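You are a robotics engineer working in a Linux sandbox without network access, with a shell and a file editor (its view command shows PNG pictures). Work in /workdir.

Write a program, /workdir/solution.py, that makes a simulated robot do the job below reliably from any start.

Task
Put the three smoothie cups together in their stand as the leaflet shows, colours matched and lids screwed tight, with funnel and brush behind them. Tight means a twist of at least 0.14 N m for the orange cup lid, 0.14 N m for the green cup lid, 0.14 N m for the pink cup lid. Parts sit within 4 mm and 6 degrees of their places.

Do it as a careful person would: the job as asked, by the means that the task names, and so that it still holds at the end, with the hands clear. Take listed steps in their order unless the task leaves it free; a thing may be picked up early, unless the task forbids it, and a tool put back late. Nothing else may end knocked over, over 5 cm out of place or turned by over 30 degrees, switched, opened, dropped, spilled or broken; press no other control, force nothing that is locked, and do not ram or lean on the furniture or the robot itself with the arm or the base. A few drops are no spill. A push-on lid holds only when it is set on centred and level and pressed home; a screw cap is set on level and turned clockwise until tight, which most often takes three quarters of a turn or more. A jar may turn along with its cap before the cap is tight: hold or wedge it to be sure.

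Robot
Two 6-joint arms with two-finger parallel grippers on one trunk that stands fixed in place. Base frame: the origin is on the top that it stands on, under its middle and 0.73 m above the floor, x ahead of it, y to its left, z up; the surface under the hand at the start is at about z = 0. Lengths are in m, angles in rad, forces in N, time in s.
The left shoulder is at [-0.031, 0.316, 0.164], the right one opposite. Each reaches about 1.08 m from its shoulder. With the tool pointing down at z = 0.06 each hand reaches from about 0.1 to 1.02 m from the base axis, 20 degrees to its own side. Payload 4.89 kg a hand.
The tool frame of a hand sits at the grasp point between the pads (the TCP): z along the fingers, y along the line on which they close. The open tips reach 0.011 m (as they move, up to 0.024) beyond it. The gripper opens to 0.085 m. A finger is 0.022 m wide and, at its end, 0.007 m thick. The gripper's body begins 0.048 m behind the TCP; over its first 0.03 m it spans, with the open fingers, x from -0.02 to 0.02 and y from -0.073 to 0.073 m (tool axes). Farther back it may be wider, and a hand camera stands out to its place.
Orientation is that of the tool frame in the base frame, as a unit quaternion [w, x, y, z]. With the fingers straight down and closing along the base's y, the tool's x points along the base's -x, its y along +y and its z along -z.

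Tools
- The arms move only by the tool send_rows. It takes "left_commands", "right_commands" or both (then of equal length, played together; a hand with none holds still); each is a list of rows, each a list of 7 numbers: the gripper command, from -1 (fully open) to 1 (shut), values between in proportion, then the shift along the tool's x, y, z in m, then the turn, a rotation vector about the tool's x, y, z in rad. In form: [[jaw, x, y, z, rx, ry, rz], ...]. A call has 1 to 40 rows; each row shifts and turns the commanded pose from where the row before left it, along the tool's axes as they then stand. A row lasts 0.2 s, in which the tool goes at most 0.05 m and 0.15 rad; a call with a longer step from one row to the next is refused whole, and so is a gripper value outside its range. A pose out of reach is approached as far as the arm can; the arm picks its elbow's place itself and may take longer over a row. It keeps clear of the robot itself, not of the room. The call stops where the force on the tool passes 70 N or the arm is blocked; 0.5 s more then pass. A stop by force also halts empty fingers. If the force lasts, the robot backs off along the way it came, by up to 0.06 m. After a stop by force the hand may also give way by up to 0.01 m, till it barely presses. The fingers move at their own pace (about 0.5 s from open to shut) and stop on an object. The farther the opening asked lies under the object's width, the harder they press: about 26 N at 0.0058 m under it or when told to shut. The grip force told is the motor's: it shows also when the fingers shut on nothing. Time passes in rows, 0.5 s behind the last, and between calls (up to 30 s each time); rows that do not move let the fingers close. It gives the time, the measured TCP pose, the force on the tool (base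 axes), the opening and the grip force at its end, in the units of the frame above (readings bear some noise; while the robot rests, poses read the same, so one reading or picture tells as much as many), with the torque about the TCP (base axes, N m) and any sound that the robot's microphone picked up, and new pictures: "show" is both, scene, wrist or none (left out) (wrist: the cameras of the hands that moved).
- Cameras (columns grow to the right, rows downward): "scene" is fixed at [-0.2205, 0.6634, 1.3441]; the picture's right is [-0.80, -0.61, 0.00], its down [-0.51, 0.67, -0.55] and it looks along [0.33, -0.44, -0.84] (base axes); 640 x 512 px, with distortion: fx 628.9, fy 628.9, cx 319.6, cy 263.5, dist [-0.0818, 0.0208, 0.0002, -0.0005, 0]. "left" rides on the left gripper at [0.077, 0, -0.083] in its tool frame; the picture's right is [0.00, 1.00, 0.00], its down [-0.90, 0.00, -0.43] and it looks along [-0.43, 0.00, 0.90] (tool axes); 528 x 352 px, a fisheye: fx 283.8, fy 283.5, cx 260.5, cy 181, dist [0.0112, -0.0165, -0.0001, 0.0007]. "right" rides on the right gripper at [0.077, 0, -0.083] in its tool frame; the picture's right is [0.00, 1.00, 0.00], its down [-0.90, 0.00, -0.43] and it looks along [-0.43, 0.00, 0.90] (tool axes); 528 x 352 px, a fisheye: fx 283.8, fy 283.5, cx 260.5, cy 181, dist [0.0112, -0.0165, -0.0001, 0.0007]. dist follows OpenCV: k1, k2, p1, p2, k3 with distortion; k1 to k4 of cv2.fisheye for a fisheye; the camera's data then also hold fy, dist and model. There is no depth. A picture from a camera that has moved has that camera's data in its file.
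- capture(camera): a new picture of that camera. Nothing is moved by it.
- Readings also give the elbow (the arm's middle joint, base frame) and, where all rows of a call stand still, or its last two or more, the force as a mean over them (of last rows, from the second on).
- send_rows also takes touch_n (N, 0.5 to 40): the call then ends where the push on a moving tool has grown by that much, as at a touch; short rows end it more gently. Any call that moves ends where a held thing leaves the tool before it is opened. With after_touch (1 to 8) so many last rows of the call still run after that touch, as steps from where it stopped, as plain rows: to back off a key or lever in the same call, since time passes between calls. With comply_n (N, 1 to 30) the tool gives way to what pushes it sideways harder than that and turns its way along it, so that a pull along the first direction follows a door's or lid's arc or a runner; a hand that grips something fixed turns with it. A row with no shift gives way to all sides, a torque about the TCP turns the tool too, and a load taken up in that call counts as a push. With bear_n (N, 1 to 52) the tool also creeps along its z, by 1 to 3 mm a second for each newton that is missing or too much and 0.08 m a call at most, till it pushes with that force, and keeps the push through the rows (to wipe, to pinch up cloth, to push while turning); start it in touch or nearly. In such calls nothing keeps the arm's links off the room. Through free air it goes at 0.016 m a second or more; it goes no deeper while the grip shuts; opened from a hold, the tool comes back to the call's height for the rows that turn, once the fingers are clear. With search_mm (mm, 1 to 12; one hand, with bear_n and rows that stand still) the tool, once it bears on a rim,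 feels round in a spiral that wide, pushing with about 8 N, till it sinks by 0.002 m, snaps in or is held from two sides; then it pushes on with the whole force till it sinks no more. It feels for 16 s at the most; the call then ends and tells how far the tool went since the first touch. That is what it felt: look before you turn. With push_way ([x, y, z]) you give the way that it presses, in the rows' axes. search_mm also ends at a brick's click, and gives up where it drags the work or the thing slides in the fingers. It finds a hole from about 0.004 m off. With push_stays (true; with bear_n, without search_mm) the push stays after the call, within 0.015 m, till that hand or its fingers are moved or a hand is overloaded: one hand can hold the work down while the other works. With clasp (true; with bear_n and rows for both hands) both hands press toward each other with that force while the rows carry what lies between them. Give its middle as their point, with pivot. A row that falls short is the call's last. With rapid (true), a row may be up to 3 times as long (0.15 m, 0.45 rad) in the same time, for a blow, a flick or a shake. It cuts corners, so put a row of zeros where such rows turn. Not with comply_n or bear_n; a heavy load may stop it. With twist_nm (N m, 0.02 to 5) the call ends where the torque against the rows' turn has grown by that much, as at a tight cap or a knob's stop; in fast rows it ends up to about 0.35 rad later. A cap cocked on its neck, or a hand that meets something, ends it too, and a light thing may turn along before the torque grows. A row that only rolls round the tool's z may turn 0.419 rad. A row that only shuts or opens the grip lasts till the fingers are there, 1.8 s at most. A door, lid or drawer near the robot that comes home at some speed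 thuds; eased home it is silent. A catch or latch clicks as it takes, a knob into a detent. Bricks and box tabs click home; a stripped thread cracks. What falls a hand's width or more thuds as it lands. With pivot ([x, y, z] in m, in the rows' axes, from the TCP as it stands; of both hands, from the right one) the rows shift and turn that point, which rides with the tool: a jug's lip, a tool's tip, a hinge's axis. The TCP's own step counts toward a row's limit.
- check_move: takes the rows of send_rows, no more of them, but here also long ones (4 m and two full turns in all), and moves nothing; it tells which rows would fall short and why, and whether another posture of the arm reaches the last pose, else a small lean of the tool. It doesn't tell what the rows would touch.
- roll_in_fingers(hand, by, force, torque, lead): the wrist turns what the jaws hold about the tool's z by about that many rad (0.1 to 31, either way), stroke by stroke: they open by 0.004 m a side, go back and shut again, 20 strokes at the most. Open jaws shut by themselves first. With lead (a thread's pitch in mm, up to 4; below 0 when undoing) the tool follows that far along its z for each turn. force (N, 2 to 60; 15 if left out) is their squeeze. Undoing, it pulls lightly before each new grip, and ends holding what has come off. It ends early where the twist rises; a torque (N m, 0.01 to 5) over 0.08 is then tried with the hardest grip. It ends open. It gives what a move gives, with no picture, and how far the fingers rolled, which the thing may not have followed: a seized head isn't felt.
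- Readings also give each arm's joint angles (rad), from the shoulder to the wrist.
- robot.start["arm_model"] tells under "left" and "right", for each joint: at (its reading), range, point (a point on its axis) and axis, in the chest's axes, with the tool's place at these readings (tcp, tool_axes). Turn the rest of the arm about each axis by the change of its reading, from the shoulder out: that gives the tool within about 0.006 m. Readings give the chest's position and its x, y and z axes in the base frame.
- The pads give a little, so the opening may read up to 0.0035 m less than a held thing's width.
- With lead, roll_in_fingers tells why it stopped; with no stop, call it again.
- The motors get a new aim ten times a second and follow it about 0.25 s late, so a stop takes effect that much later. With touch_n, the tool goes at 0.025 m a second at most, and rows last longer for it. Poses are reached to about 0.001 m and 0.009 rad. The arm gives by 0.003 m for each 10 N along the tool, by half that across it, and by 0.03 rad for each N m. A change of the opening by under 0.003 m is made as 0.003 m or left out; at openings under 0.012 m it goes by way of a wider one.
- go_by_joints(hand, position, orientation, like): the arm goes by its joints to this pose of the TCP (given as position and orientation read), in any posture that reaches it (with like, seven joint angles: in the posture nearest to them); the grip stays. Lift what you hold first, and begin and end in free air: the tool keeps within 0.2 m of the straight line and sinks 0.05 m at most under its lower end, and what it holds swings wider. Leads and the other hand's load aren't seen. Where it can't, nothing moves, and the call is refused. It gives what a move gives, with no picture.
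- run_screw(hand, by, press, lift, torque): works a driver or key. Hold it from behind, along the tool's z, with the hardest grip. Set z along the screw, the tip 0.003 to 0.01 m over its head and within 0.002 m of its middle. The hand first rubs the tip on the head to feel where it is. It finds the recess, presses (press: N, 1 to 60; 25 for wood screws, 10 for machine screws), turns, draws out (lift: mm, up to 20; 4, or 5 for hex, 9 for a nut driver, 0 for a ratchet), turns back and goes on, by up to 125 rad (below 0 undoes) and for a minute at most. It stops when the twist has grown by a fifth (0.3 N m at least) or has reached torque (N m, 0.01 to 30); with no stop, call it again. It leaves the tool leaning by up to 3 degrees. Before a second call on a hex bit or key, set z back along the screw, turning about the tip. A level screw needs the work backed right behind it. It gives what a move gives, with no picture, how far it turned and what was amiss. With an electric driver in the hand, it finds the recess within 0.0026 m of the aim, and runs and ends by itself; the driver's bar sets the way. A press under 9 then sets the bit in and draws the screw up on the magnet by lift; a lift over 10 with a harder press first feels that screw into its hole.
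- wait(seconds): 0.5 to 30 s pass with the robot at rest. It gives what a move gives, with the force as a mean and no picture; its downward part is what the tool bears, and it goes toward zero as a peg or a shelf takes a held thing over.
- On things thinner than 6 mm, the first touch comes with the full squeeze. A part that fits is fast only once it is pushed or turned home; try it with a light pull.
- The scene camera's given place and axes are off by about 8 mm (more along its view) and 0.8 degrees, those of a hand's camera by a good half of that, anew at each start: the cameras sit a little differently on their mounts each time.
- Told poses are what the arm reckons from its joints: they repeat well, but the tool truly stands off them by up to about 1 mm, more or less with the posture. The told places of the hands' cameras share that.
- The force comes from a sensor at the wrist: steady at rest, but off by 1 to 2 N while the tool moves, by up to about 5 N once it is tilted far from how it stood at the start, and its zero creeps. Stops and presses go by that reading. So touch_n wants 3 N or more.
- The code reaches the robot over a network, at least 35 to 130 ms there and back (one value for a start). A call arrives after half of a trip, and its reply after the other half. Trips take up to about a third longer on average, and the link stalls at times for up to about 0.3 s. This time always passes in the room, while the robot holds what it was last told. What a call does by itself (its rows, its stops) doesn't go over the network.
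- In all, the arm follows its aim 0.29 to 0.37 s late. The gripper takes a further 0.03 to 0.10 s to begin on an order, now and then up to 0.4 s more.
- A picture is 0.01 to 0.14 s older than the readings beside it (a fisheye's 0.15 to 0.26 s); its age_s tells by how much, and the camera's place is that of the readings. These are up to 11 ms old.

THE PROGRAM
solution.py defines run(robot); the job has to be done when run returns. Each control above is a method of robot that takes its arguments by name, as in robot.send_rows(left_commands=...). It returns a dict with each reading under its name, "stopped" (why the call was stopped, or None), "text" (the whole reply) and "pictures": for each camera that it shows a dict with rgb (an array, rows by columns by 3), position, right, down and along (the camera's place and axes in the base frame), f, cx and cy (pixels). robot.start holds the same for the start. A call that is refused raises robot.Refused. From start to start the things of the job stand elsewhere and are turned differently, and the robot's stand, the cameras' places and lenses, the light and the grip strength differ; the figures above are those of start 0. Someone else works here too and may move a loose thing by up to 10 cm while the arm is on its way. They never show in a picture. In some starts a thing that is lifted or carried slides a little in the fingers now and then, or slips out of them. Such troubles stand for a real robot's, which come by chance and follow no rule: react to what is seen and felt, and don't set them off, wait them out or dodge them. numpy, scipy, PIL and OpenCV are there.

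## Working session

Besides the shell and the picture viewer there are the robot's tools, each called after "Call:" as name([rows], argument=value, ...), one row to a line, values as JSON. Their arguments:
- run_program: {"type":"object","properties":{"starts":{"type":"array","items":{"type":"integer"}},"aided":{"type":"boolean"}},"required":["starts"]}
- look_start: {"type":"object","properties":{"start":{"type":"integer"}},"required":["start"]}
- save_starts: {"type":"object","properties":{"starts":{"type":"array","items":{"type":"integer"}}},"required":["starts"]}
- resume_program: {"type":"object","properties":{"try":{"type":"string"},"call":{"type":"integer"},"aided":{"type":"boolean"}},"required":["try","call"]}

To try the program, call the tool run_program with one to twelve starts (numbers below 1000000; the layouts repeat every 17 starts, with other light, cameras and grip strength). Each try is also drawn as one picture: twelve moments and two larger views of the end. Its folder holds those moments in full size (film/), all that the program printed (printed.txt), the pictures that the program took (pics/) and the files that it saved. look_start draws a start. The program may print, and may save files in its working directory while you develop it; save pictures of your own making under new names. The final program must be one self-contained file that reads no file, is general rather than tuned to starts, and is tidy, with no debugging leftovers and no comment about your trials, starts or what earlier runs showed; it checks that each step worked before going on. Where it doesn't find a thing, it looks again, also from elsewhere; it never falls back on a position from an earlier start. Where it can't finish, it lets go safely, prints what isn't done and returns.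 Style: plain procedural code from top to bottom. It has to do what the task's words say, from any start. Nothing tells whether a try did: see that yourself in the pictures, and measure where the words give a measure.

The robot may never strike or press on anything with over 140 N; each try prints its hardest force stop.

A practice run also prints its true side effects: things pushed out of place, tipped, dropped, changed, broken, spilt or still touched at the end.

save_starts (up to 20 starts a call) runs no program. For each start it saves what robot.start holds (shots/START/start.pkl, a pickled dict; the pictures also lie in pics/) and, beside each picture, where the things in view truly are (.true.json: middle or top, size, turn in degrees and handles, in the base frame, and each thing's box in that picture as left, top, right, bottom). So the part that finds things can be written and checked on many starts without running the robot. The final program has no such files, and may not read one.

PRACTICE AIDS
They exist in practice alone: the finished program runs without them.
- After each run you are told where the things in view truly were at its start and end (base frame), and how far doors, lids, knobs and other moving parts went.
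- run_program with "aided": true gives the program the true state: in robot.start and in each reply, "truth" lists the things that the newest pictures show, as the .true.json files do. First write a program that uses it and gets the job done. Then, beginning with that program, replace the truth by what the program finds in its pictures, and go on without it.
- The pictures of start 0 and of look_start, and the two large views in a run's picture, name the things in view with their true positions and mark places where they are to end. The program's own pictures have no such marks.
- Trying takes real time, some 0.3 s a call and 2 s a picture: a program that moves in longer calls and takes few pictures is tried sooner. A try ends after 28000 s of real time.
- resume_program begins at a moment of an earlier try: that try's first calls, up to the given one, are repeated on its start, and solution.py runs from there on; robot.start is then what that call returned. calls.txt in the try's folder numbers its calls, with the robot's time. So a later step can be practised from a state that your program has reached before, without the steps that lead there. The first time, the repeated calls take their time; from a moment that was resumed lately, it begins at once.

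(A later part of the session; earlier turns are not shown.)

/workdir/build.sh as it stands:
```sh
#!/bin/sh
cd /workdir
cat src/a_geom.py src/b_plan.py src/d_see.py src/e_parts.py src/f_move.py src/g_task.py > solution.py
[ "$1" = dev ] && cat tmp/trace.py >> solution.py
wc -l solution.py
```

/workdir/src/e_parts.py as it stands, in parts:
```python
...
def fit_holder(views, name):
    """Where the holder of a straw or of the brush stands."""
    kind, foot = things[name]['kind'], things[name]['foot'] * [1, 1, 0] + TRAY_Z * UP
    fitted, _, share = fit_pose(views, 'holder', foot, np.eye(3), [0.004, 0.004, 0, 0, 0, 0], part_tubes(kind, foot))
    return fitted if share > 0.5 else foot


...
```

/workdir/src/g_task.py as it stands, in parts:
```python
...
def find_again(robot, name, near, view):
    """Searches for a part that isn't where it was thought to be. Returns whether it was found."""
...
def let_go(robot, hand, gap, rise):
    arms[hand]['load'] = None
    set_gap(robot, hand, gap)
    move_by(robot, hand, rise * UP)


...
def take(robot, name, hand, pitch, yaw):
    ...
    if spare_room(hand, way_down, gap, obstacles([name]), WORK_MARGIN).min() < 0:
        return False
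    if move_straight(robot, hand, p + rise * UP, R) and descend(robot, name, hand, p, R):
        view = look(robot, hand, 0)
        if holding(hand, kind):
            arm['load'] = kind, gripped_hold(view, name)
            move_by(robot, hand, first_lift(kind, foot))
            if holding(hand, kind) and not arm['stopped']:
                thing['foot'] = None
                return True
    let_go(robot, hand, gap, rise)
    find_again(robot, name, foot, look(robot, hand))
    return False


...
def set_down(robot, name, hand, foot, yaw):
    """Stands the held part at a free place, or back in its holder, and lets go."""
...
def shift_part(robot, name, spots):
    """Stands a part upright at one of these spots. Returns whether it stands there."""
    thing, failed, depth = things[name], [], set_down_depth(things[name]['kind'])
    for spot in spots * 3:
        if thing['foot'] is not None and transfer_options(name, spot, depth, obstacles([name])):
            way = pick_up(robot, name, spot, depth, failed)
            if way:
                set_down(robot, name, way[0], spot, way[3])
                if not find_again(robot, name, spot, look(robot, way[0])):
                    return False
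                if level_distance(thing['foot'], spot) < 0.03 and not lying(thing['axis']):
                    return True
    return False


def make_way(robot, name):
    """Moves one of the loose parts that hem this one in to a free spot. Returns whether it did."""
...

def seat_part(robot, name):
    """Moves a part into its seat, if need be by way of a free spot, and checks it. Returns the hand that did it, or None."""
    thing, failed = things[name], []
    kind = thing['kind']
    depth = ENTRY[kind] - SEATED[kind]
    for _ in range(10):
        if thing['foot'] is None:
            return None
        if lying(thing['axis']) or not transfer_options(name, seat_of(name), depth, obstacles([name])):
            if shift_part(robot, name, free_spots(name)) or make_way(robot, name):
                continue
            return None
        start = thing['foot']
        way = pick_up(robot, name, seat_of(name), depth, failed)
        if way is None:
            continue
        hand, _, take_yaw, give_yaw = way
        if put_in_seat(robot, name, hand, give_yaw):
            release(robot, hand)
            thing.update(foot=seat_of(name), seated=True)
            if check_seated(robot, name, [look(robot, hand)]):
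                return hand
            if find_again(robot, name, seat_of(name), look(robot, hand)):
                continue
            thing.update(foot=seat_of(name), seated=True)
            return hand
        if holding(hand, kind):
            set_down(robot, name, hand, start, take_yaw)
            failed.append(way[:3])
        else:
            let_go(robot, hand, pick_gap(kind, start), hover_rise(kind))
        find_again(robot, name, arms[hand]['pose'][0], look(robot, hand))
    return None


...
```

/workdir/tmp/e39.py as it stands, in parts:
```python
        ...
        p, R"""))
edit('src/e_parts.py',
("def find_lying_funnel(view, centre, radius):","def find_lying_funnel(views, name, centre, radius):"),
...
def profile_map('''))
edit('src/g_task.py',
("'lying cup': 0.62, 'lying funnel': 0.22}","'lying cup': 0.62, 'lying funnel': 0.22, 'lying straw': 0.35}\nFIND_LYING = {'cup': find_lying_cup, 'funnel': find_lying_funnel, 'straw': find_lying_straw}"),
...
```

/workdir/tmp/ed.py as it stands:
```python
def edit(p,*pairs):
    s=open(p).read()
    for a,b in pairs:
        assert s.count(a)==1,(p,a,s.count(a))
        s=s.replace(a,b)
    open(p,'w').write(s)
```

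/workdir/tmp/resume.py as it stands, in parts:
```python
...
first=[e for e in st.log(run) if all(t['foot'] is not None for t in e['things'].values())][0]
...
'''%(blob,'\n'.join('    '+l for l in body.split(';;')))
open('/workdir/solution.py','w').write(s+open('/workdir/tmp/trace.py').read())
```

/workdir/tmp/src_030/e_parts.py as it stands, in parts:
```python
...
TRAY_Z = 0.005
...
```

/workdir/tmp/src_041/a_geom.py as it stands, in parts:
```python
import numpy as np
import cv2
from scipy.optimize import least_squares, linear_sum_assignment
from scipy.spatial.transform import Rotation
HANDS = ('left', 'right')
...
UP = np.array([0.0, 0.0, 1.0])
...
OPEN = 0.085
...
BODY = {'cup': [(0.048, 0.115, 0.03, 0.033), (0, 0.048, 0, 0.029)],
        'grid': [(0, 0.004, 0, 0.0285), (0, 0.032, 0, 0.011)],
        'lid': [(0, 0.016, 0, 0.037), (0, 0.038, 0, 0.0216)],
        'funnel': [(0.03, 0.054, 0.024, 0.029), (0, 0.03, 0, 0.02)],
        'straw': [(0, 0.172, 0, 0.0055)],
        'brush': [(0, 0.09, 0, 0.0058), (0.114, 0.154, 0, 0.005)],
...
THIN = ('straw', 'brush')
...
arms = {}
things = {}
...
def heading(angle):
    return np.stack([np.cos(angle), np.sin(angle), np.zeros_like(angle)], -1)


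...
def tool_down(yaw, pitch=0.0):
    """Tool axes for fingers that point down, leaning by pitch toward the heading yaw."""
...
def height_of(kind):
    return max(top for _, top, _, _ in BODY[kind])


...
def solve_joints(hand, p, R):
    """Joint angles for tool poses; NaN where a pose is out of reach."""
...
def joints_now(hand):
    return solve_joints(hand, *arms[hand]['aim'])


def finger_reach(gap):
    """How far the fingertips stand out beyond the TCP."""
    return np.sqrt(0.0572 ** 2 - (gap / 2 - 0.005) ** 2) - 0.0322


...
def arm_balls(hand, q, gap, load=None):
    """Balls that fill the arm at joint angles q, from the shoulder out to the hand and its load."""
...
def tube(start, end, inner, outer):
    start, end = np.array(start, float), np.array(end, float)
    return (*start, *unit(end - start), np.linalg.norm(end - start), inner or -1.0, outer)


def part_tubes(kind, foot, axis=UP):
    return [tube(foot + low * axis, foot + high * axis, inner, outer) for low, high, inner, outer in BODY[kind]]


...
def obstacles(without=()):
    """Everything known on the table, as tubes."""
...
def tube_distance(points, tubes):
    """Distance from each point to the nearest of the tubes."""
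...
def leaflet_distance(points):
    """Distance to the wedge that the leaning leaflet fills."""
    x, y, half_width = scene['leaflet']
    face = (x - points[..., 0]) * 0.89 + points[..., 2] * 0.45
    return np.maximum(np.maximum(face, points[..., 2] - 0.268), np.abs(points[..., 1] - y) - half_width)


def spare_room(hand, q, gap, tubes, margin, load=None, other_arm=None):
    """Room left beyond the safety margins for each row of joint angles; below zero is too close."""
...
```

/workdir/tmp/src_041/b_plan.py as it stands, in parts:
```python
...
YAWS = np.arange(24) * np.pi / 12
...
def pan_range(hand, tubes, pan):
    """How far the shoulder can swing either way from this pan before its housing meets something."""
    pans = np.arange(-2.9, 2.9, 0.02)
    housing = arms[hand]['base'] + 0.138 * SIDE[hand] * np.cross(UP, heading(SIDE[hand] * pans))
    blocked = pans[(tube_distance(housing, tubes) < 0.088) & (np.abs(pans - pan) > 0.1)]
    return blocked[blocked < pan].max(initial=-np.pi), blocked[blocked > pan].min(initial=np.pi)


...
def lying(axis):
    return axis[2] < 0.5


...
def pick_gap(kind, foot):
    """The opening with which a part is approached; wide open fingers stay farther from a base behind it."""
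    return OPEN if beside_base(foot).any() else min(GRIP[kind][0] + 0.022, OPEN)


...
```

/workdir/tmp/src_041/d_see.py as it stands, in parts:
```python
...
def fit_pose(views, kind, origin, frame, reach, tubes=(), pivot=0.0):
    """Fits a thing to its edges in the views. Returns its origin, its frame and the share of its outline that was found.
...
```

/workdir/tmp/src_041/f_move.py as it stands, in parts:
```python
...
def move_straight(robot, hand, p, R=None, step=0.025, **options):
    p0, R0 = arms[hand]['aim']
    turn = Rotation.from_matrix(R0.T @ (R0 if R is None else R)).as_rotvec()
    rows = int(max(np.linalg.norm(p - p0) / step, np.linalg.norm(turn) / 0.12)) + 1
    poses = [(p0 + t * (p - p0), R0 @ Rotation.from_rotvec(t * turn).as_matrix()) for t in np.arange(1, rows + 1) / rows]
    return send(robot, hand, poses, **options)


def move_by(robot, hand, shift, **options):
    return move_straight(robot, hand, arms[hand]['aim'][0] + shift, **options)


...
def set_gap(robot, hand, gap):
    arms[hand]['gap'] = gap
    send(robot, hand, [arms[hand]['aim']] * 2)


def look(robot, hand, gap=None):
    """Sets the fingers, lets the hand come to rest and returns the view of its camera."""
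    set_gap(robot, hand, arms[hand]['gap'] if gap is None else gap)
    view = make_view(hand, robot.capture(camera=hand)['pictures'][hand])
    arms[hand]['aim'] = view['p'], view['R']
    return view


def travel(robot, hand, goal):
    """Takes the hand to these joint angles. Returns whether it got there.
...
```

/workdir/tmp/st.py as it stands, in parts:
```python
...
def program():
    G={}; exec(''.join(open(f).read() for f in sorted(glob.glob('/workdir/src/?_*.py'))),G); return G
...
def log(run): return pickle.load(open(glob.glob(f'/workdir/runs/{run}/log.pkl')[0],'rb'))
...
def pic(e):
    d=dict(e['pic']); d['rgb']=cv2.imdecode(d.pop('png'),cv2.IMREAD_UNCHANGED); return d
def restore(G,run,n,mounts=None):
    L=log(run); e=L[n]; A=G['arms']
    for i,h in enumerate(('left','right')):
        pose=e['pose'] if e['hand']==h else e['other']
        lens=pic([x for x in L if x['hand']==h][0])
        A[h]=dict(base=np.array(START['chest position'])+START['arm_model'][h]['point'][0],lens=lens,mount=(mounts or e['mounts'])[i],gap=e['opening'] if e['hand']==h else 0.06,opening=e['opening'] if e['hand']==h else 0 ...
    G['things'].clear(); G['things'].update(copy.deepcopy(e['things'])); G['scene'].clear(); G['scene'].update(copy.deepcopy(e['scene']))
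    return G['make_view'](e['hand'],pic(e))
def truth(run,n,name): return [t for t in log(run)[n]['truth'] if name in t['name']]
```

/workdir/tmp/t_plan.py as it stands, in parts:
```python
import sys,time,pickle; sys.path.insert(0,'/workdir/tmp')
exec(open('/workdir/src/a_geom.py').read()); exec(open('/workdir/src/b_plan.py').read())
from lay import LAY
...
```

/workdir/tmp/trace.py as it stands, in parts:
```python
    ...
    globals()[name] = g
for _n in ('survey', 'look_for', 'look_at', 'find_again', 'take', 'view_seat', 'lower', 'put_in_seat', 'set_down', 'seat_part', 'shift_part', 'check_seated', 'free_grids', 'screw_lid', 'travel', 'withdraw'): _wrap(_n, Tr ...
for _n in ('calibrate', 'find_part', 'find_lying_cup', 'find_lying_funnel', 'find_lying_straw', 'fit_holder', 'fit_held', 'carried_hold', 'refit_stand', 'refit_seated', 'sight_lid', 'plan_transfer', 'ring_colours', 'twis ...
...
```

```bash
cd /workdir && ./build.sh && grep -n "seat_part brush" runs/042_start1003/trace.txt; awk '/^seat_part brush/{p=1} p' runs/042_start1003/trace.txt | grep -v "travel\|refit_stand" | sed 's/stopped in row \([0-9]*\).*/STOP\1/' | sed 's/ ((0\.[0-9]*,.*-> / ... -> /' | cut -c1-220 | head -90
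```

```text
1677 solution.py
163:seat_part brush
seat_part brush
  plan_transfer brush [0.3400 0.0575 0.0150] 0.036 () -> ((right,-0.600,0.000,0.785),M)  0.5s
  #59 t122 l x13  at [0.5235, 0.355, 0.3542] err [-0.9, 0.3, 1.0] F [0.0, -0.2, -0.2] gap 0.0701  
  take brush right -0.600 0.000
      #60 t126 r x21  at [0.2094, -0.3392, 0.2146] err [-1.4, 0.5, -1.2] F [-1.1, -1.3, 0.5] gap 0.0333  
    #61 t127 r x2  at [0.2094, -0.3392, 0.2148] err [-1.4, 0.5, -1.0] F [-1.0, -1.3, 0.1] gap 0.0333  
    VIEW 17
    find_part (view17) brush [0.2029 -0.3397 0.0050] 0.012 -> (0.482,[0.1954 -0.3350 0.0050])  0.1s
      fit holder share 0.27 moved [ 3.1 -2.5  0. ]
    fit_holder (view17) brush -> [0.1954 -0.3350 0.0050]  0.0s
    find_part (view17) orange lid [0.3067 -0.3520 0.0000] 0.012 -> (0.768,[0.3082 -0.3509 0.0050])  0.1s
    find_part (view17) green straw [0.2101 -0.2700 0.0050] 0.012 -> (0.586,[0.2121 -0.2679 0.0000])  0.1s
      fit holder share 0.70 moved [-1.7 -2.5  0. ]
    fit_holder (view17) green straw -> [0.2104 -0.2704 0.0050]  0.0s
    #63 t129 r x1  at [0.2031, -0.335, 0.2159] err [-0.2, -0.0, 0.1] F [-0.8, -1.0, -0.4] gap 0.0333  
    #64 t134 r x26 touch_n at [0.2029, -0.3345, 0.091] err [-0.4, 0.5, 1.2] F [-0.6, -1.4, 0.1] gap 0.0333  
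    #65 t136 r x2  at [0.2028, -0.3348, 0.091] err [-0.5, 0.2, 1.2] F [-1.2, -3.1, 0.2] gap 0.0115  
    VIEW 18
    fit_held (view18) brush ([-0.0426 -0.0001 0.0751],[0.5660 -0.0016 -0.8244]) (0,0,0,0.025,0.025,0) 0 ... -> (0.350,([-0.0426 -0.0001 0.0751],[0.5850 0.0101 -0.8110]))  0.0s
    #67 t137 r x3  at [0.2023, -0.3342, 0.1508] err [-0.5, 0.6, -0.2] F [-1.1, -1.2, -1.2] gap 0.0115  
  take  -> True  0.4s
  put_in_seat brush right 0.785
    view_seat brush right 0.785
        #68 t142 r x19  at [0.3924, 0.0144, 0.3016] err [-2.3, 1.1, 0.6] F [-0.4, -1.7, -0.4] gap 0.0115  
      #69 t142 r x2  at [0.3926, 0.014, 0.3019] err [-2.1, 0.7, 0.9] F [-0.4, -1.4, -0.2] gap 0.0115  
      VIEW 19
        fit stand share 0.95 moved [-0.1  0.4  0. ]
    view_seat  -> view19  0.2s
      fit_held (view19) brush ([-0.0426 -0.0001 0.0751],[0.5660 -0.0016 -0.8244]) (0.001,0.001,0,0,0.010,0) 0.074 -> (0.269,([-0.0422 -0.0001 0.0753],[0.5675 -0.0016 -0.8233]))  0.0s
      fit_held (view19) brush ([-0.0422 -0.0001 0.0753],[0.5675 -0.0016 -0.8233]) (0,0.000,0.015,0,0.160,0) 0.074 -> (0.295,([-0.0424 -0.0001 0.0757],[0.5674 -0.0016 -0.8234]))  0.1s
    carried_hold (view19) brush ([-0.0426 -0.0001 0.0751],[0.5660 -0.0016 -0.8244]) -> ([-0.0422 -0.0001 0.0753],[0.5675 -0.0016 -0.8233])  0.1s
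      #71 t144 r x5  at [0.3452, 0.0631, 0.157] err [-0.3, -0.5, 0.0] F [-0.2, -2.1, 0.0] gap 0.0115  
    #72 t146 r x2  at [0.3456, 0.063, 0.1573] err [0.1, -0.6, 0.3] F [-0.1, -2.1, -0.2] gap 0.0115  
    VIEW 20
      fit stand share 0.92 moved [0.2 0.1 0. ]
      fit_held (view19,view20) brush ([-0.0422 -0.0001 0.0753],[0.5675 -0.0016 -0.8233]) (0.001,0.001,0,0,0.010,0) 0.074 -> (0.282,([-0.0423 -0.0001 0.0753],[0.5682 -0.0016 -0.8229]))  0.0s
      fit_held (view19,view20) brush ([-0.0423 -0.0001 0.0753],[0.5682 -0.0016 -0.8229]) (0,0.000,0.015,0,0.160,0) 0.074 -> (0.282,([-0.0425 -0.0002 0.0756],[0.5675 -0.0016 -0.8233]))  0.1s
    carried_hold (view19,view20) brush ([-0.0422 -0.0001 0.0753],[0.5675 -0.0016 -0.8233]) -> ([-0.0423 -0.0001 0.0753],[0.5682 -0.0016 -0.8229])  0.2s
    lower right [0.3401 0.0579 0.0150] 0.036 0.785
      #74 t147 r x1  at [0.3459, 0.0635, 0.1448] err [0.3, -0.2, -0.2] F [-0.6, -2.2, -0.2] gap 0.0115  
      #75 t148 r x11 touch_n at [0.346, 0.0633, 0.1367] err [0.4, -0.4, 41.7] F [-0.2, -1.6, 0.4] gap 0.0115 STOP4
      #76 t149 r x9 touch_n at [0.346, 0.0634, 0.1367] err [0.0, 0.1, 41.7] F [-0.4, -1.8, 0.4] gap 0.0115 STOP2
      #77 t167 r x3 bear_n,search_mm,push_way at [0.341, 0.0657, 0.1365] err [-5.0, 2.3, -0.2] F [-0.9, -3.3, 3.3] gap 0.0115  
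      #78 t168 r x9 touch_n at [0.342, 0.066, 0.1366] err [1.0, 0.3, 41.6] F [-0.5, -2.0, 0.5] gap 0.0115 STOP2
      #79 t168 r x1  at [0.3407, 0.0665, 0.1569] err [-1.3, 0.5, -0.1] F [-0.3, -1.5, -0.8] gap 0.0115  
    lower  -> False  0.0s
    view_seat brush right 0.785
        #80 t170 r x5  at [0.3943, 0.0141, 0.3012] err [-0.8, -0.1, 0.2] F [-0.7, -1.7, -0.5] gap 0.0115  
      #81 t171 r x2  at [0.3941, 0.0143, 0.3007] err [-1.0, 0.1, -0.3] F [-0.8, -1.7, -0.2] gap 0.0115  
      VIEW 21
        fit stand share 0.96 moved [-0.3  0.   0. ]
    view_seat  -> view21  0.2s
      fit_held (view21) brush ([-0.0423 -0.0001 0.0753],[0.5682 -0.0016 -0.8229]) (0.001,0.001,0,0,0.010,0) 0.074 -> (0.269,([-0.0423 -0.0002 0.0753],[0.5679 -0.0016 -0.8231]))  0.0s
      fit_held (view21) brush ([-0.0423 -0.0002 0.0753],[0.5679 -0.0016 -0.8231]) (0,0.000,0.015,0,0.160,0) 0.074 -> (0.308,([-0.0424 -0.0002 0.0756],[0.5674 -0.0016 -0.8235]))  0.1s
    carried_hold (view21) brush ([-0.0423 -0.0001 0.0753],[0.5682 -0.0016 -0.8229]) -> ([-0.0423 -0.0002 0.0753],[0.5679 -0.0016 -0.8231])  0.1s
      #83 t173 r x5  at [0.3455, 0.0643, 0.1571] err [0.2, 0.6, 0.1] F [-0.4, -1.8, -0.1] gap 0.0115  
    #84 t174 r x2  at [0.3455, 0.0643, 0.157] err [0.2, 0.6, 0.0] F [-0.4, -1.6, -0.1] gap 0.0115  
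    VIEW 22
      fit stand share 0.92 moved [0.2 0.  0. ]
      fit_held (view21,view22) brush ([-0.0423 -0.0002 0.0753],[0.5679 -0.0016 -0.8231]) (0.001,0.001,0,0,0.010,0) 0.074 -> (0.327,([-0.0416 -0.0002 0.0758],[0.5636 -0.0016 -0.8261]))  0.1s
      fit_held (view21,view22) brush ([-0.0416 -0.0002 0.0758],[0.5636 -0.0016 -0.8261]) (0,0.000,0.015,0,0.160,0) 0.074 -> (0.333,([-0.0417 -0.0002 0.0758],[0.5636 -0.0016 -0.8260]))  0.1s
    carried_hold (view21,view22) brush ([-0.0423 -0.0002 0.0753],[0.5679 -0.0016 -0.8231]) -> ([-0.0416 -0.0002 0.0758],[0.5636 -0.0016 -0.8261])  0.2s
    lower right [0.3399 0.0580 0.0150] 0.036 0.785
      #86 t176 r x1  at [0.3456, 0.0643, 0.1446] err [-0.1, 0.3, -0.4] F [-1.0, -1.7, 0.0] gap 0.0115  
      #87 t177 r x10 touch_n at [0.3457, 0.0644, 0.1365] err [0.0, 0.4, 41.5] F [-0.9, -1.2, 1.1] gap 0.0115 STOP4
      #88 t178 r x9 touch_n at [0.3459, 0.0644, 0.1365] err [0.2, 0.0, 41.5] F [-0.4, -1.4, 0.7] gap 0.0115 STOP2
      #89 t195 r x3 bear_n,search_mm,push_way at [0.3482, 0.0691, 0.1361] err [2.3, 4.7, -0.4] F [-2.8, -1.0, 5.3] gap 0.0115  
      #90 t196 r x9 touch_n at [0.3484, 0.0689, 0.1361] err [0.2, -0.2, 41.1] F [-0.9, -1.8, 0.8] gap 0.0115 STOP2
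      #91 t197 r x1  at [0.3481, 0.0685, 0.1568] err [-0.3, -0.4, -0.2] F [-0.7, -1.6, -0.8] gap 0.0115  
    lower  -> False  0.0s
    view_seat brush right 0.785
        #92 t199 r x5  at [0.3954, 0.0142, 0.3013] err [0.2, -0.3, 0.3] F [-0.8, -1.6, -0.3] gap 0.0115  
      #93 t200 r x2  at [0.3954, 0.0143, 0.3014] err [0.2, -0.2, 0.4] F [-0.9, -1.7, -0.1] gap 0.0115  
      VIEW 23
        fit stand share 0.94 moved [ 0.1 -0.   0. ]
    view_seat  -> view23  0.2s
      fit_held (view23) brush ([-0.0416 -0.0002 0.0758],[0.5636 -0.0016 -0.8261]) (0.001,0.001,0,0,0.010,0) 0.074 -> (0.177,([-0.0413 -0.0001 0.0759],[0.5612 -0.0016 -0.8277]))  0.0s
      fit_held (view23) brush ([-0.0413 -0.0001 0.0759],[0.5612 -0.0016 -0.8277]) (0,0.000,0.015,0,0.160,0) 0.074 -> (0.218,([-0.0412 -0.0000 0.0753],[0.5631 -0.0016 -0.8264]))  0.1s
    carried_hold (view23) brush ([-0.0416 -0.0002 0.0758],[0.5636 -0.0016 -0.8261]) -> ([-0.0413 -0.0001 0.0759],[0.5612 -0.0016 -0.8277])  0.1s
      #95 t202 r x5  at [0.3456, 0.0639, 0.1567] err [-0.3, -0.0, -0.3] F [-0.8, -1.7, -0.6] gap 0.0115  
    #96 t203 r x2  at [0.3458, 0.0637, 0.1567] err [-0.1, -0.2, -0.3] F [-0.7, -2.2, -0.1] gap 0.0115  
    VIEW 24
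      fit stand share 0.89 moved [ 0.1 -0.2  0. ]
      fit_held (view23,view24) brush ([-0.0413 -0.0001 0.0759],[0.5612 -0.0016 -0.8277]) (0.001,0.001,0,0,0.010,0) 0.074 -> (0.272,([-0.0411 -0.0001 0.0761],[0.5588 -0.0016 -0.8293]))  0.0s
      fit_held (view23,view24) brush ([-0.0411 -0.0001 0.0761],[0.5588 -0.0016 -0.8293]) (0,0.000,0.015,0,0.160,0) 0.074 -> (0.309,([-0.0412 0.0000 0.0762],[0.5591 -0.0016 -0.8291]))  0.1s
    carried_hold (view23,view24) brush ([-0.0413 -0.0001 0.0759],[0.5612 -0.0016 -0.8277]) -> ([-0.0411 -0.0001 0.0761],[0.5588 -0.0016 -0.8293])  0.2s
    lower right [0.3401 0.0578 0.0150] 0.036 0.785
      #98 t204 r x1  at [0.3462, 0.0644, 0.1454] err [0.2, 0.6, 0.3] F [-0.3, -1.3, 0.0] gap 0.0115  
      #99 t206 r x11 touch_n at [0.3458, 0.0641, 0.1361] err [-0.2, 0.3, 41.0] F [-0.4, -1.4, 0.3] gap 0.0115 STOP4
      #100 t207 r x9 touch_n at [0.3459, 0.0642, 0.1361] err [0.1, 0.1, 41.0] F [0.1, -1.4, 0.4] gap 0.0115 STOP2
```

```bash
cd /workdir && export OMP_NUM_THREADS=1 && cat > tmp/t_thin.py <<'E'
import sys,time,glob,os,pickle; sys.path.insert(0,'/workdir/tmp')
import st, numpy as np
np.set_printoptions(precision=1,suppress=True,linewidth=200)
G=st.program(); UP=G['UP']
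def cases(runs):
    for run in runs:
        L=st.log(run)
        for n,e in enumerate(L):
            last=e['tag'].split('/')[-1]
            if last.startswith('take ') and ('straw' in last or 'brush' in last) and e['opening']>0.02:
                name=last[5:]
                t=[t for t in (e['truth'] or []) if all(w in t['name'] for w in name.split()) and (name=='brush' or 'brush' not in t['name'])]
                if t and e['things'][name]['foot'] is not None and t[0]['centre'][2]>0.07: yield run,n,name,np.array(t[0]['centre'])
if __name__=='__main__':
    runs=sorted(os.path.basename(os.path.dirname(f)) for p in sys.argv[1:] for f in glob.glob(f'/workdir/runs/{p}*/log.pkl'))
    errs={'straw':[],'brush':[]}
    for run,n,name,c in cases(runs):
        v=st.restore(G,run,n); th=G['things'][name]; th.setdefault('axis',UP); before=th['foot'].copy()
        ok=G['still_there'](v,name); err=(th['foot']-c)[:2]*1000
        errs[th['kind']].append(np.linalg.norm(err))
        if np.linalg.norm(err)>2 or not ok: print(run,n,name,ok,'before',(before-c)[:2]*1000,'after',err,flush=True)
    for k,e in errs.items(): print(k,len(e),np.percentile(e,[50,90,99,100]))
E
python3 - <<'E'
import sys; sys.path.insert(0,'tmp')
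import st,cv2,numpy as np
G=st.program(); run='042_start1003'
v=st.restore(G,run,17); im=st.pic(st.log(run)[17])['rgb'][:,:,::-1].copy()
out=[]
for foot in (None,np.array([0.204,-0.340,0.005]),np.array([0.1954,-0.335,0.005])):
    big=cv2.resize(im,None,fx=3,fy=3,interpolation=cv2.INTER_CUBIC)
    if foot is not None:
        for k in ('brush','holder'):
            for p in G['drawn_outline'](v,k,foot,np.eye(3),())[1]: cv2.circle(big,tuple(((p+0.5)*3).astype(int)),1,(0,0,255) if k=='brush' else (0,255,0),-1)
    out.append(big[250:1000,600:1000])
cv2.imwrite('tmp/a.png',np.hstack(out))
E
(timeout 550 python3 tmp/t_thin.py 027 030 > tmp/f1.txt 2>&1 & timeout 550 python3 tmp/t_thin.py 034 042 025 026 > tmp/f2.txt 2>&1; wait); cat tmp/f1.txt tmp/f2.txt
```

```text
027_start26 80 orange straw True before [-0.1 -0.8] after [0.2 2.3]
straw 65 [0.6 1.4 2.  2.3]
brush 21 [0.6 1.1 1.6 1.7]
042_start1003 17 brush True before [-1.1  0.3] after [-8.6  5. ]
straw 65 [0.5 1.  1.6 1.8]
brush 26 [ 0.5  1.1  7.8 10. ]
```

View /workdir/tmp/a.png

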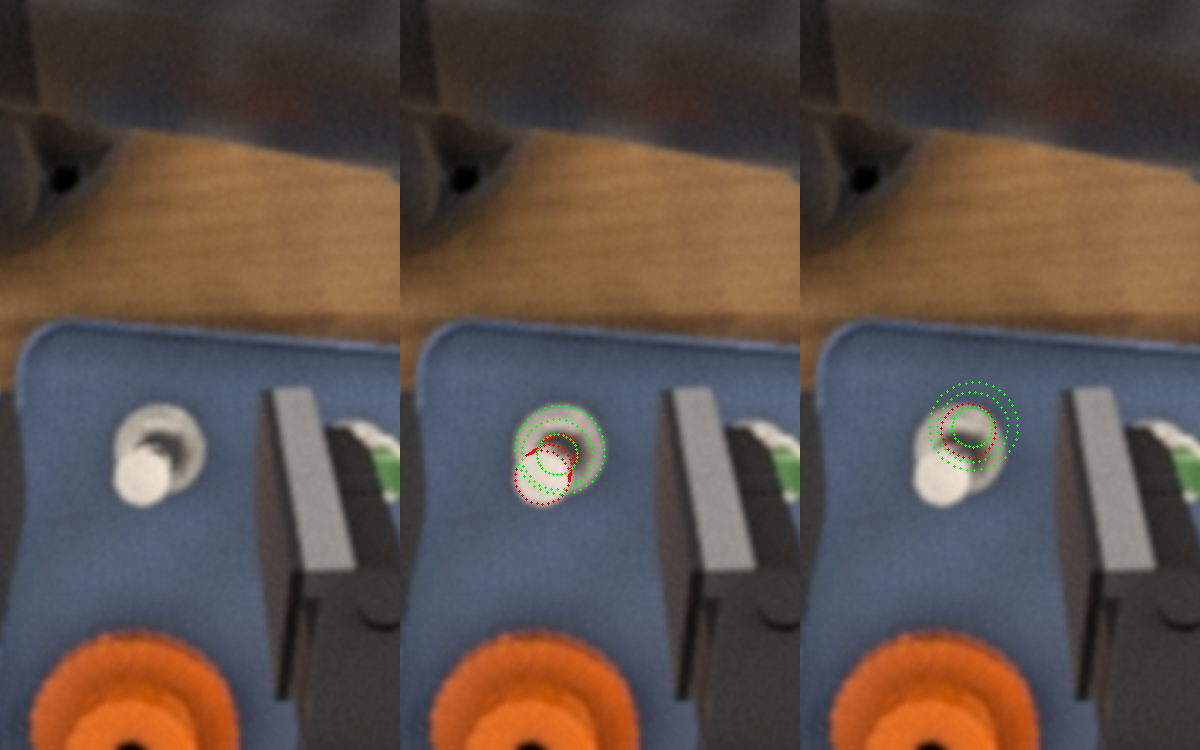

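```bash
cd /workdir && export OMP_NUM_THREADS=1 && python3 - <<'E'
import sys; sys.path.insert(0,'tmp')
from ed import edit
edit('src/e_parts.py',
('''    """Where the holder of a straw or of the brush stands."""
    kind, foot = things[name]['kind'], things[name]['foot'] * [1, 1, 0] + TRAY_Z * UP
    fitted, _, share = fit_pose(views, 'holder', foot, np.eye(3), [0.004, 0.004, 0, 0, 0, 0], part_tubes(kind, foot))
    return fitted if share > 0.5 else foot
''','''    """Where the holder of a straw or of the brush stands. Seen from above, it tells the place better than the part."""
    kind, foot = things[name]['kind'], things[name]['foot'] * [1, 1, 0] + TRAY_Z * UP
    fitted = foot
    for reach in (0.013, 0.002):
        fitted, _, share = fit_pose(views, 'holder', fitted, np.eye(3), [reach, reach, 0, 0, 0, 0], part_tubes(kind, fitted))
    return fitted if share > 0.5 else foot
'''))
E
sed -i "s/ok=G\['still_there'\](v,name); err/SH.clear(); ok=G['still_there'](v,name); shares.append(SH[-1]); err/; s/^    errs={'straw'/    shares=[]; SH=[]; fp=G['fit_pose']\n    def w(views,kind,*a,**k):\n        r=fp(views,kind,*a,**k); SH.append(r[2]); return r\n    G['fit_pose']=w\n    errs={'straw'/" tmp/t_thin.py; echo "    print('shares',np.percentile(np.array(shares)*100,[0,2,10,50,90]))" >> tmp/t_thin.py
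(timeout 550 python3 tmp/t_thin.py 027 030 > tmp/f1.txt 2>&1 & timeout 550 python3 tmp/t_thin.py 034 042 025 026 > tmp/f2.txt 2>&1; wait); cat tmp/f1.txt tmp/f2.txt; ls runs/041_start1006/pics | tail -8; tail -22 runs/041_start1006/calls.txt
```

```text
027_start26 80 orange straw True before [-0.1 -0.8] after [0.2 2.3]
straw 65 [0.6 1.4 2.  2.3]
brush 21 [0.6 1.1 1.6 1.7]
shares [46.1 49.2 57.1 70.  77.2]
straw 65 [0.5 1.  1.6 1.8]
brush 26 [0.6 1.1 1.2 1.2]
shares [48.8 51.4 58.  69.6 77.2]
128_left.json
128_left.png
133_left.json
133_left.png
140_left.json
140_left.png
143_right.json
143_right.png
100 193.9 s send_rows
101 195.0 s send_rows
102 195.0 s capture
103 200.6 s send_rows
104 202.3 s send_rows
105 202.3 s capture
106 203.5 s send_rows
107 206.4 s send_rows
108 207.9 s send_rows
109 207.9 s capture
110 209.1 s send_rows
111 210.9 s send_rows
112 212.6 s send_rows
113 213.9 s send_rows
114 215.0 s send_rows
115 215.0 s capture
116 220.7 s send_rows
117 222.2 s send_rows
118 222.3 s capture
119 225.4 s send_rows
120 229.3 s send_rows
121 230.2 s send_rows
```

```bash
cd /workdir && sed -i "s/    return fitted if share > 0.5 else foot/    return fitted if share > 0.44 else foot/" src/e_parts.py && ls runs/041_start1006/pics/*.png | tail -7; cat runs/041_start1006/pics/140_left.json | head -c 900; python3 - <<'E'
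import cv2,glob,numpy as np
f=sorted(glob.glob('/workdir/runs/041_start1006/pics/*.png'))[-4:]
im=[cv2.imread(x) for x in f]
cv2.imwrite('/workdir/tmp/a.png',np.vstack([np.hstack(im[:2]),np.hstack(im[2:])]))
E
```

```text
runs/041_start1006/pics/115_left.png
runs/041_start1006/pics/118_left.png
runs/041_start1006/pics/125_left.png
runs/041_start1006/pics/128_left.png
runs/041_start1006/pics/133_left.png
runs/041_start1006/pics/140_left.png
runs/041_start1006/pics/143_right.png
{"position": [0.3224, 0.2301, 0.4188], "right": [0.536, 0.8443, -0.0002], "down": [0.7605, -0.4827, 0.4342], "along": [0.3666, -0.2329, -0.9008], "f": 283.8, "cx": 260.5, "cy": 181.0, "fy": 283.5, "dist": [0.0112, -0.0165, -0.0001, 0.0007], "model": "fisheye", "age_s": 0.256}
```

View /workdir/tmp/a.png

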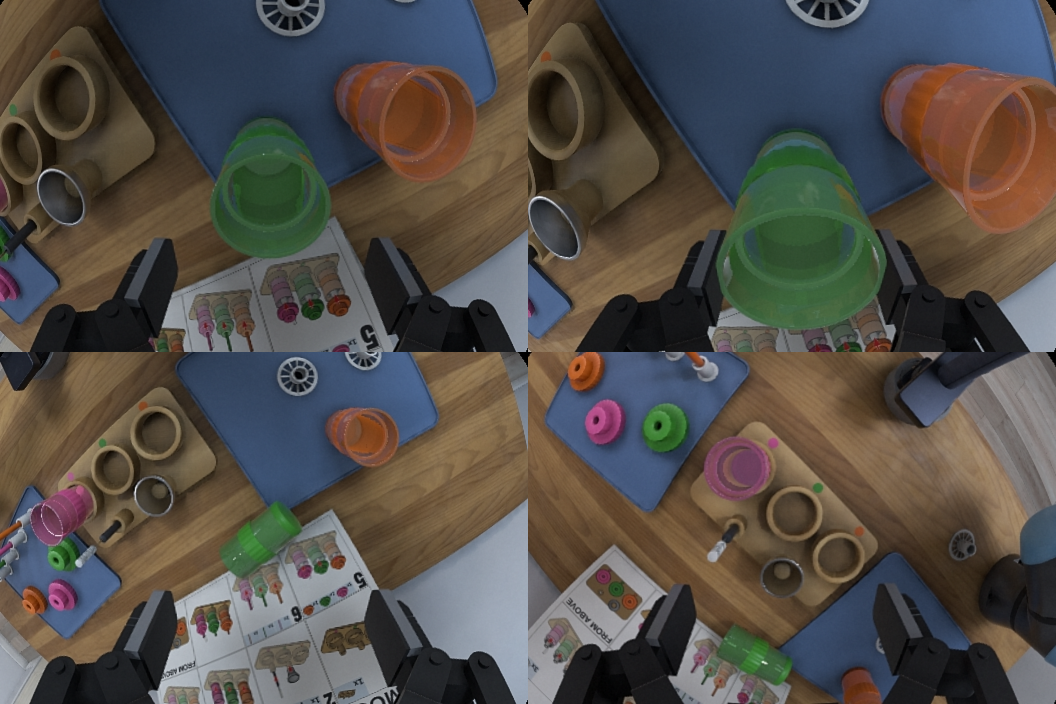

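```bash
cd /workdir && export OMP_NUM_THREADS=1 && python3 - <<'E'
import sys; sys.path.insert(0,'tmp')
from ed import edit
edit('src/g_task.py',
("                thing['foot'] = None\n                return True\n","                thing.update(foot=None, taken_at=foot)\n                return True\n"),
("        start = thing['foot']\n        way = pick_up","        way = pick_up"),
("set_down(robot, name, hand, start, take_yaw)","set_down(robot, name, hand, thing['taken_at'], take_yaw)"),
("pick_gap(kind, start)","pick_gap(kind, thing['taken_at'])"))
import st
L=st.log('042_start1006'); print([(i,e['tag']) for i,e in enumerate(L) if 'take green cup' in e['tag']])
E
N=$(python3 -c "
import sys; sys.path.insert(0,'tmp')
import st
print([i for i,e in enumerate(st.log('042_start1006')) if 'take green cup' in e['tag']][0])"); python3 tmp/resume.py 042_start1006 $N "look(robot,'right');;print(find_again(robot,'green cup',arms['left']['pose'][0],look(robot,'left')),things['green cup'],scene);;print(seat_part(robot,'green cup'))"
```

```text
[(26, 'seat_part green cup/take green cup'), (27, 'seat_part green cup/take green cup')]
1678 solution.py
```

Call:
resume_program(try="041_start1006", call=115, aided=true)

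```text
start 1006: the program ran to its end; ended at 224 s after 7 calls; force stops 0; side effects: none; picture: runs/043_start1006/film.png
truly, at the start (base frame, m): smoothie cup stand middle [0.28, 0.0, 0.026], turned -90.0 degrees; orange smoothie cup middle [0.405, 0.315, 0.063], turned -90.0 degrees; mixing grid middle [0.317, 0.401, 0.021], turned -169.0 degrees; orange smoothie straw middle [0.204, -0.241, 0.091], turned -82.0 degrees; green smoothie cup middle [0.405, 0.215, 0.063], turned -90.0 degrees; mixing grid middle [0.094, 0.25, 0.016], turned 46.0 degrees; green smoothie straw middle [0.222, -0.38, 0.091], turned -82.0 degrees; pink smoothie cup middle [0.405, 0.415, 0.063], turned -90.0 degrees; mixing grid middle [0.305, 0.295, 0.021], turned -90.0 degrees; pink smoothie straw middle [0.213, -0.31, 0.091], turned -82.0 degrees; filling funnel middle [0.263, 0.198, 0.032], turned 2.0 degrees; straw brush middle [0.231, -0.449, 0.082], turned -82.0 degrees; orange cup lid middle [0.335, -0.435, 0.024], turned -82.0 degrees; green cup lid middle [0.308, -0.227, 0.024], turned -82.0 degrees; pink cup lid middle [0.371, -0.324, 0.024], turned -82.0 degrees; smoothie cup leaflet middle [0.609, 0.033, 0.133], turned -88.0 degrees
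truly, at the end (base frame, m): smoothie cup stand middle [0.28, 0.0, 0.026], turned -90.0 degrees; orange smoothie cup middle [0.405, 0.315, 0.063], turned -90.0 degrees; mixing grid middle [0.317, 0.401, 0.021], turned -169.0 degrees; orange smoothie straw middle [0.204, -0.241, 0.091], turned -82.0 degrees; green smoothie cup middle [0.479, 0.125, 0.036], turned -165.0 degrees; mixing grid middle [0.094, 0.25, 0.016], turned 46.0 degrees; green smoothie straw middle [0.222, -0.38, 0.091], turned -82.0 degrees; pink smoothie cup middle [0.263, -0.09, 0.073], turned -150.0 degrees; mixing grid middle [0.305, 0.295, 0.021], turned -90.0 degrees; pink smoothie straw middle [0.213, -0.31, 0.091], turned -82.0 degrees; filling funnel middle [0.333, 0.046, 0.042], turned -14.0 degrees; straw brush middle [0.334, -0.045, 0.092], turned -68.0 degrees; orange cup lid middle [0.335, -0.435, 0.024], turned -82.0 degrees; green cup lid middle [0.308, -0.227, 0.024], turned -82.0 degrees; pink cup lid middle [0.371, -0.324, 0.024], turned -82.0 degrees; juicing machine parts tray middle [0.568, 0.318, 0.745], turned 90.0 degrees
True {'kind': 'cup', 'colour': 'green', 'foot': array([0.46958797, 0.17947436, 0.03223318]), 'axis': array([ 1.94323572e-01, -9.80937485e-01, -3.92963661e-28]), 'seated': False, 'place': (0.0, -0.017), 'onto': None, 'loose': False, 'home': array([0.40455461, 0.21490152, 0.005     ])} {'floor': 0, 'leaflet': (np.float64(0.5040000000000002), np.float64(0.032000000000000584), 0.225), 'stand': array([ 2.79845963e-01, -7.18170525e-05,  1.85000482e-03])}
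None
t 224 calls 7 views 2 again:green cup:True | shift_part@seat_part green cup | seat_part@
```

```bash
cd /workdir && export OMP_NUM_THREADS=1 && cat > tmp/t_wedge.py <<'E'
import sys,time; sys.path.insert(0,'/workdir/tmp')
import st, numpy as np
np.set_printoptions(precision=3,suppress=True,linewidth=200)
G=st.program(); UP=G['UP']; run='043_start1006'; name='green cup'
v=st.restore(G,run,1); G['scene']['floor']=0
print(G['spot_part']([v],name,G['arms']['left']['pose'][0],0.13),st.truth(run,1,'green smoothie cup'),st.truth(run,1,'leaflet'))
th=G['things'][name]; foot,axis=th['foot'],th['axis']; tubes=G['obstacles']([name])
for dx in (0,0.01,0.5):
  G['scene']['leaflet']=(0.504+dx,0.032,0.225)
  for hand in ('left','right'):
    rows=[]
    for pitch in (0.45,-0.45,0.6,-0.6)+G['LYING_PITCHES']:
        hold=G['nominal_hold'](name,pitch); p,R=G['tool_poses'](hold,foot,axis,G['YAWS'])
        q=G['solve_joints'](hand,p+np.linspace(0,0.09,4)[:,None,None]*UP,R)
        room=G['spare_room'](hand,q,0.085,tubes,0.001).min(0)
        for i in np.flatnonzero(room>-0.03):
            if R[i,2,2]<0: rows.append((round(room[i]*1000,1),pitch,round(R[i,2,1],2)))
    print(dx,hand,[tuple(map(float,r)) for r in sorted(rows,reverse=True)[:7]])
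E
python3 tmp/t_wedge.py
```

```text
(np.float64(0.5591730905156979), array([0.476, 0.119, 0.   ])) [{'name': 'green smoothie cup', 'centre': [0.479, 0.125, 0.036], 'size': [0.066, 0.066, 0.115], 'yaw': -165.0, 'tilt': 93, 'foot_top_z': [-0.014, 0.085]}] []
0 left [(65.3, -0.75, 0.0), (64.7, 0.6, -0.0), (64.7, -0.6, 0.0), (64.4, 0.45, 0.0), (64.4, -0.45, 0.0), (62.5, 0.75, 0.0), (61.6, -1.0, 0.0)]
0 right [(64.4, 0.45, 0.0), (64.4, -0.45, 0.0), (53.2, 0.45, 0.0), (53.2, -0.45, 0.0), (52.8, 0.6, 0.0), (52.8, -0.6, 0.0), (52.3, 0.45, 0.0)]
0.01 left [(65.3, -0.75, 0.0), (64.7, 0.6, -0.0), (64.7, -0.6, 0.0), (64.4, 0.45, 0.0), (64.4, -0.45, 0.0), (62.5, 0.75, 0.0), (61.6, -1.0, 0.0)]
0.01 right [(64.4, 0.45, 0.0), (64.4, -0.45, 0.0), (53.2, 0.45, 0.0), (53.2, -0.45, 0.0), (52.8, 0.6, 0.0), (52.8, -0.6, 0.0), (52.3, 0.45, 0.0)]
0.5 left [(65.3, -0.75, 0.0), (64.7, 0.6, -0.0), (64.7, -0.6, 0.0), (64.4, 0.45, 0.0), (64.4, -0.45, 0.0), (62.5, 0.75, 0.0), (61.6, -1.0, 0.0)]
0.5 right [(64.4, 0.45, 0.0), (64.4, -0.45, 0.0), (53.2, 0.45, 0.0), (53.2, -0.45, 0.0), (52.8, 0.6, 0.0), (52.8, -0.6, 0.0), (52.3, 0.45, 0.0)]
```

```bash
cd /workdir && export OMP_NUM_THREADS=1 && sed -i "s/^v=st.restore(G,run,1); G\['scene'\]\['floor'\]=0/v=st.restore(G,run,1); G['scene']['floor']=0; G['things'][name]['foot']=None/" tmp/t_wedge.py && python3 tmp/t_wedge.py
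```

```text
(np.float64(1.3212079615648593), array([0.47 , 0.179, 0.032])) [{'name': 'green smoothie cup', 'centre': [0.479, 0.125, 0.036], 'size': [0.066, 0.066, 0.115], 'yaw': -165.0, 'tilt': 93, 'foot_top_z': [-0.014, 0.085]}] []
0 left [(-2.6, 1.5, 0.56), (-2.6, -1.5, -0.56), (-4.5, 1.25, 0.56), (-4.5, -1.25, -0.56), (-6.0, 1.0, 0.56), (-6.0, -1.0, -0.56), (-6.6, 1.5, 0.75)]
0 right [(-6.9, 0.75, 0.56), (-7.1, -0.75, -0.56), (-11.9, 1.5, 0.32), (-11.9, -1.5, -0.32), (-13.4, 1.25, 0.32), (-13.4, -1.25, -0.32), (-14.6, 1.0, 0.32)]
0.01 left [(2.1, 1.5, 0.56), (2.1, -1.5, -0.56), (0.5, 1.25, 0.56), (0.5, -1.25, -0.56), (-0.9, 1.0, 0.56), (-0.9, -1.0, -0.56), (-2.0, 0.75, 0.56)]
0.01 right [(-2.0, 0.75, 0.56), (-2.0, -0.75, -0.56), (-3.0, 1.5, 0.32), (-3.0, -1.5, -0.32), (-5.7, 1.0, 0.32), (-5.7, -1.0, -0.32), (-6.5, 0.75, 0.32)]
0.5 left [(24.3, 1.5, 0.07), (24.3, -1.5, -0.07), (22.4, 1.25, 0.07), (22.4, -1.25, -0.07), (20.8, 1.0, 0.07), (20.8, -1.0, -0.07), (19.5, 0.75, 0.07)]
0.5 right [(24.3, 1.5, 0.07), (24.3, -1.5, -0.07), (22.4, 1.25, 0.07), (22.4, -1.25, -0.07), (20.8, 1.0, 0.07), (20.8, -1.0, -0.07), (19.5, 0.75, 0.07)]
```

```bash
cd /workdir && export OMP_NUM_THREADS=1 && cat > tmp/e40.py <<'E'
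import sys; sys.path.insert(0,'/workdir/tmp')
from ed import edit
with open('/workdir/src/b_plan.py','a') as f: f.write('''

def way_into_open(name):
    """The shift that gives a toppled part the most room."""
    kind, foot, axis = (things[name][key] for key in ('kind', 'foot', 'axis'))
    shifts = 0.06 * heading(YAWS)
    body = foot + np.linspace(0, height_of(kind), 5)[:, None] * axis + shifts[:, None]
    bases = [tube(arm['base'] * [1, 1, 0], arm['base'], 0, 0.12) for arm in arms.values()]
    room = np.min([tube_distance(body, obstacles([name]) + bases), leaflet_distance(body), body[..., 0]], 0)
    return shifts[room.min(1).argmax()]


def foot_grips(name, shift):
    """Ways (hand, place, axes) to grip a toppled part by its narrow foot and draw it along, the roomiest first.

    One finger goes down right beside the part, where it may brush the leaflet.
    """
    kind, foot, axis = (things[name][key] for key in ('kind', 'foot', 'axis'))
    slack = OPEN / 2 - min(radius for *_, radius in BODY['lying ' + kind]) - 0.002
    options = []
    for hand, turn, pitch, side in product(HANDS, (0, np.pi), (0, 0.4, -0.4), (-1, 1)):
        R = tool_down(np.arctan2(axis[1], axis[0]) + turn, pitch)
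        p = foot + 0.015 * axis + side * slack * R[:, 1] + 0.003 * UP - finger_reach(OPEN) * R[:, 2]
        q = solve_joints(hand, p + [0.09 * UP, 0.04 * UP, 0 * UP, shift], R)
        room = spare_room(hand, q, OPEN, [], -0.012).min()
        low, high = pan_range(hand, obstacles(), joints_now(hand)[0])
        if room > 0 and low < q[0, 0] < high:
            centres, radii = arm_balls(hand, q, OPEN)
            options.append((min(room, np.min(tube_distance(centres, obstacles([name])) - radii)), hand, p, R))
    return [option[1:] for option in sorted(options, key=lambda option: -option[0]) if option[0] > 0]
''')
edit('/workdir/src/a_geom.py',("import numpy as np\nimport cv2\n","from itertools import product\n\nimport cv2\nimport numpy as np\n"))
edit('/workdir/src/g_task.py',
("def seat_part(robot, name):",'''def draw_out(robot, name):
    """Draws a toppled cup or funnel away from what it lies against. Returns whether it was found again after that."""
    thing = things[name]
    if thing['foot'] is None or thing['kind'] in THIN or not lying(thing['axis']):
        return False
    shift = way_into_open(name)
    for hand, p, R in foot_grips(name, shift):
        if travel(robot, hand, solve_joints(hand, p + 0.09 * UP, R)):
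            set_gap(robot, hand, OPEN)
            move_straight(robot, hand, p, R, step=0.005, touch_n=8)
            if arms[hand]['pose'][0][2] < p[2] + 0.008:
                set_gap(robot, hand, 0)
                for move in (0.012 * UP + 0.2 * shift, 0.8 * shift, -0.016 * UP):
                    move_by(robot, hand, move, step=0.005, touch_n=5)
            let_go(robot, hand, OPEN, 0.09)
            return find_again(robot, name, thing['foot'] + shift, look(robot, hand))
    return False


def seat_part(robot, name):'''),
("or make_way(robot, name):","or make_way(robot, name) or draw_out(robot, name):"))
edit('/workdir/tmp/trace.py',("'shift_part', 'check_seated', 'free_grids'","'shift_part', 'draw_out', 'check_seated', 'free_grids'"))
E
python3 tmp/e40.py && cat >> tmp/t_wedge.py <<'E'
G['scene']['leaflet']=(0.504,0.032,0.225)
s=G['way_into_open'](name); print(s,[(h,p,R[:,2]) for h,p,R in G['foot_grips'](name,s)][:3])
E
python3 tmp/t_wedge.py | tail -1; python3 tmp/resume.py 042_start1006 26 "look(robot,'right');;print(find_again(robot,'green cup',arms['left']['pose'][0],look(robot,'left')));;print(seat_part(robot,'green cup'))"
```

```text
[-0.058  0.016  0.   ] [('right', array([0.461, 0.163, 0.046]), array([-0.,  0., -1.])), ('left', array([0.461, 0.163, 0.046]), array([-0.,  0., -1.])), ('right', array([0.462, 0.158, 0.045]), array([-0.076,  0.382, -0.921]))]
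1729 solution.py
```

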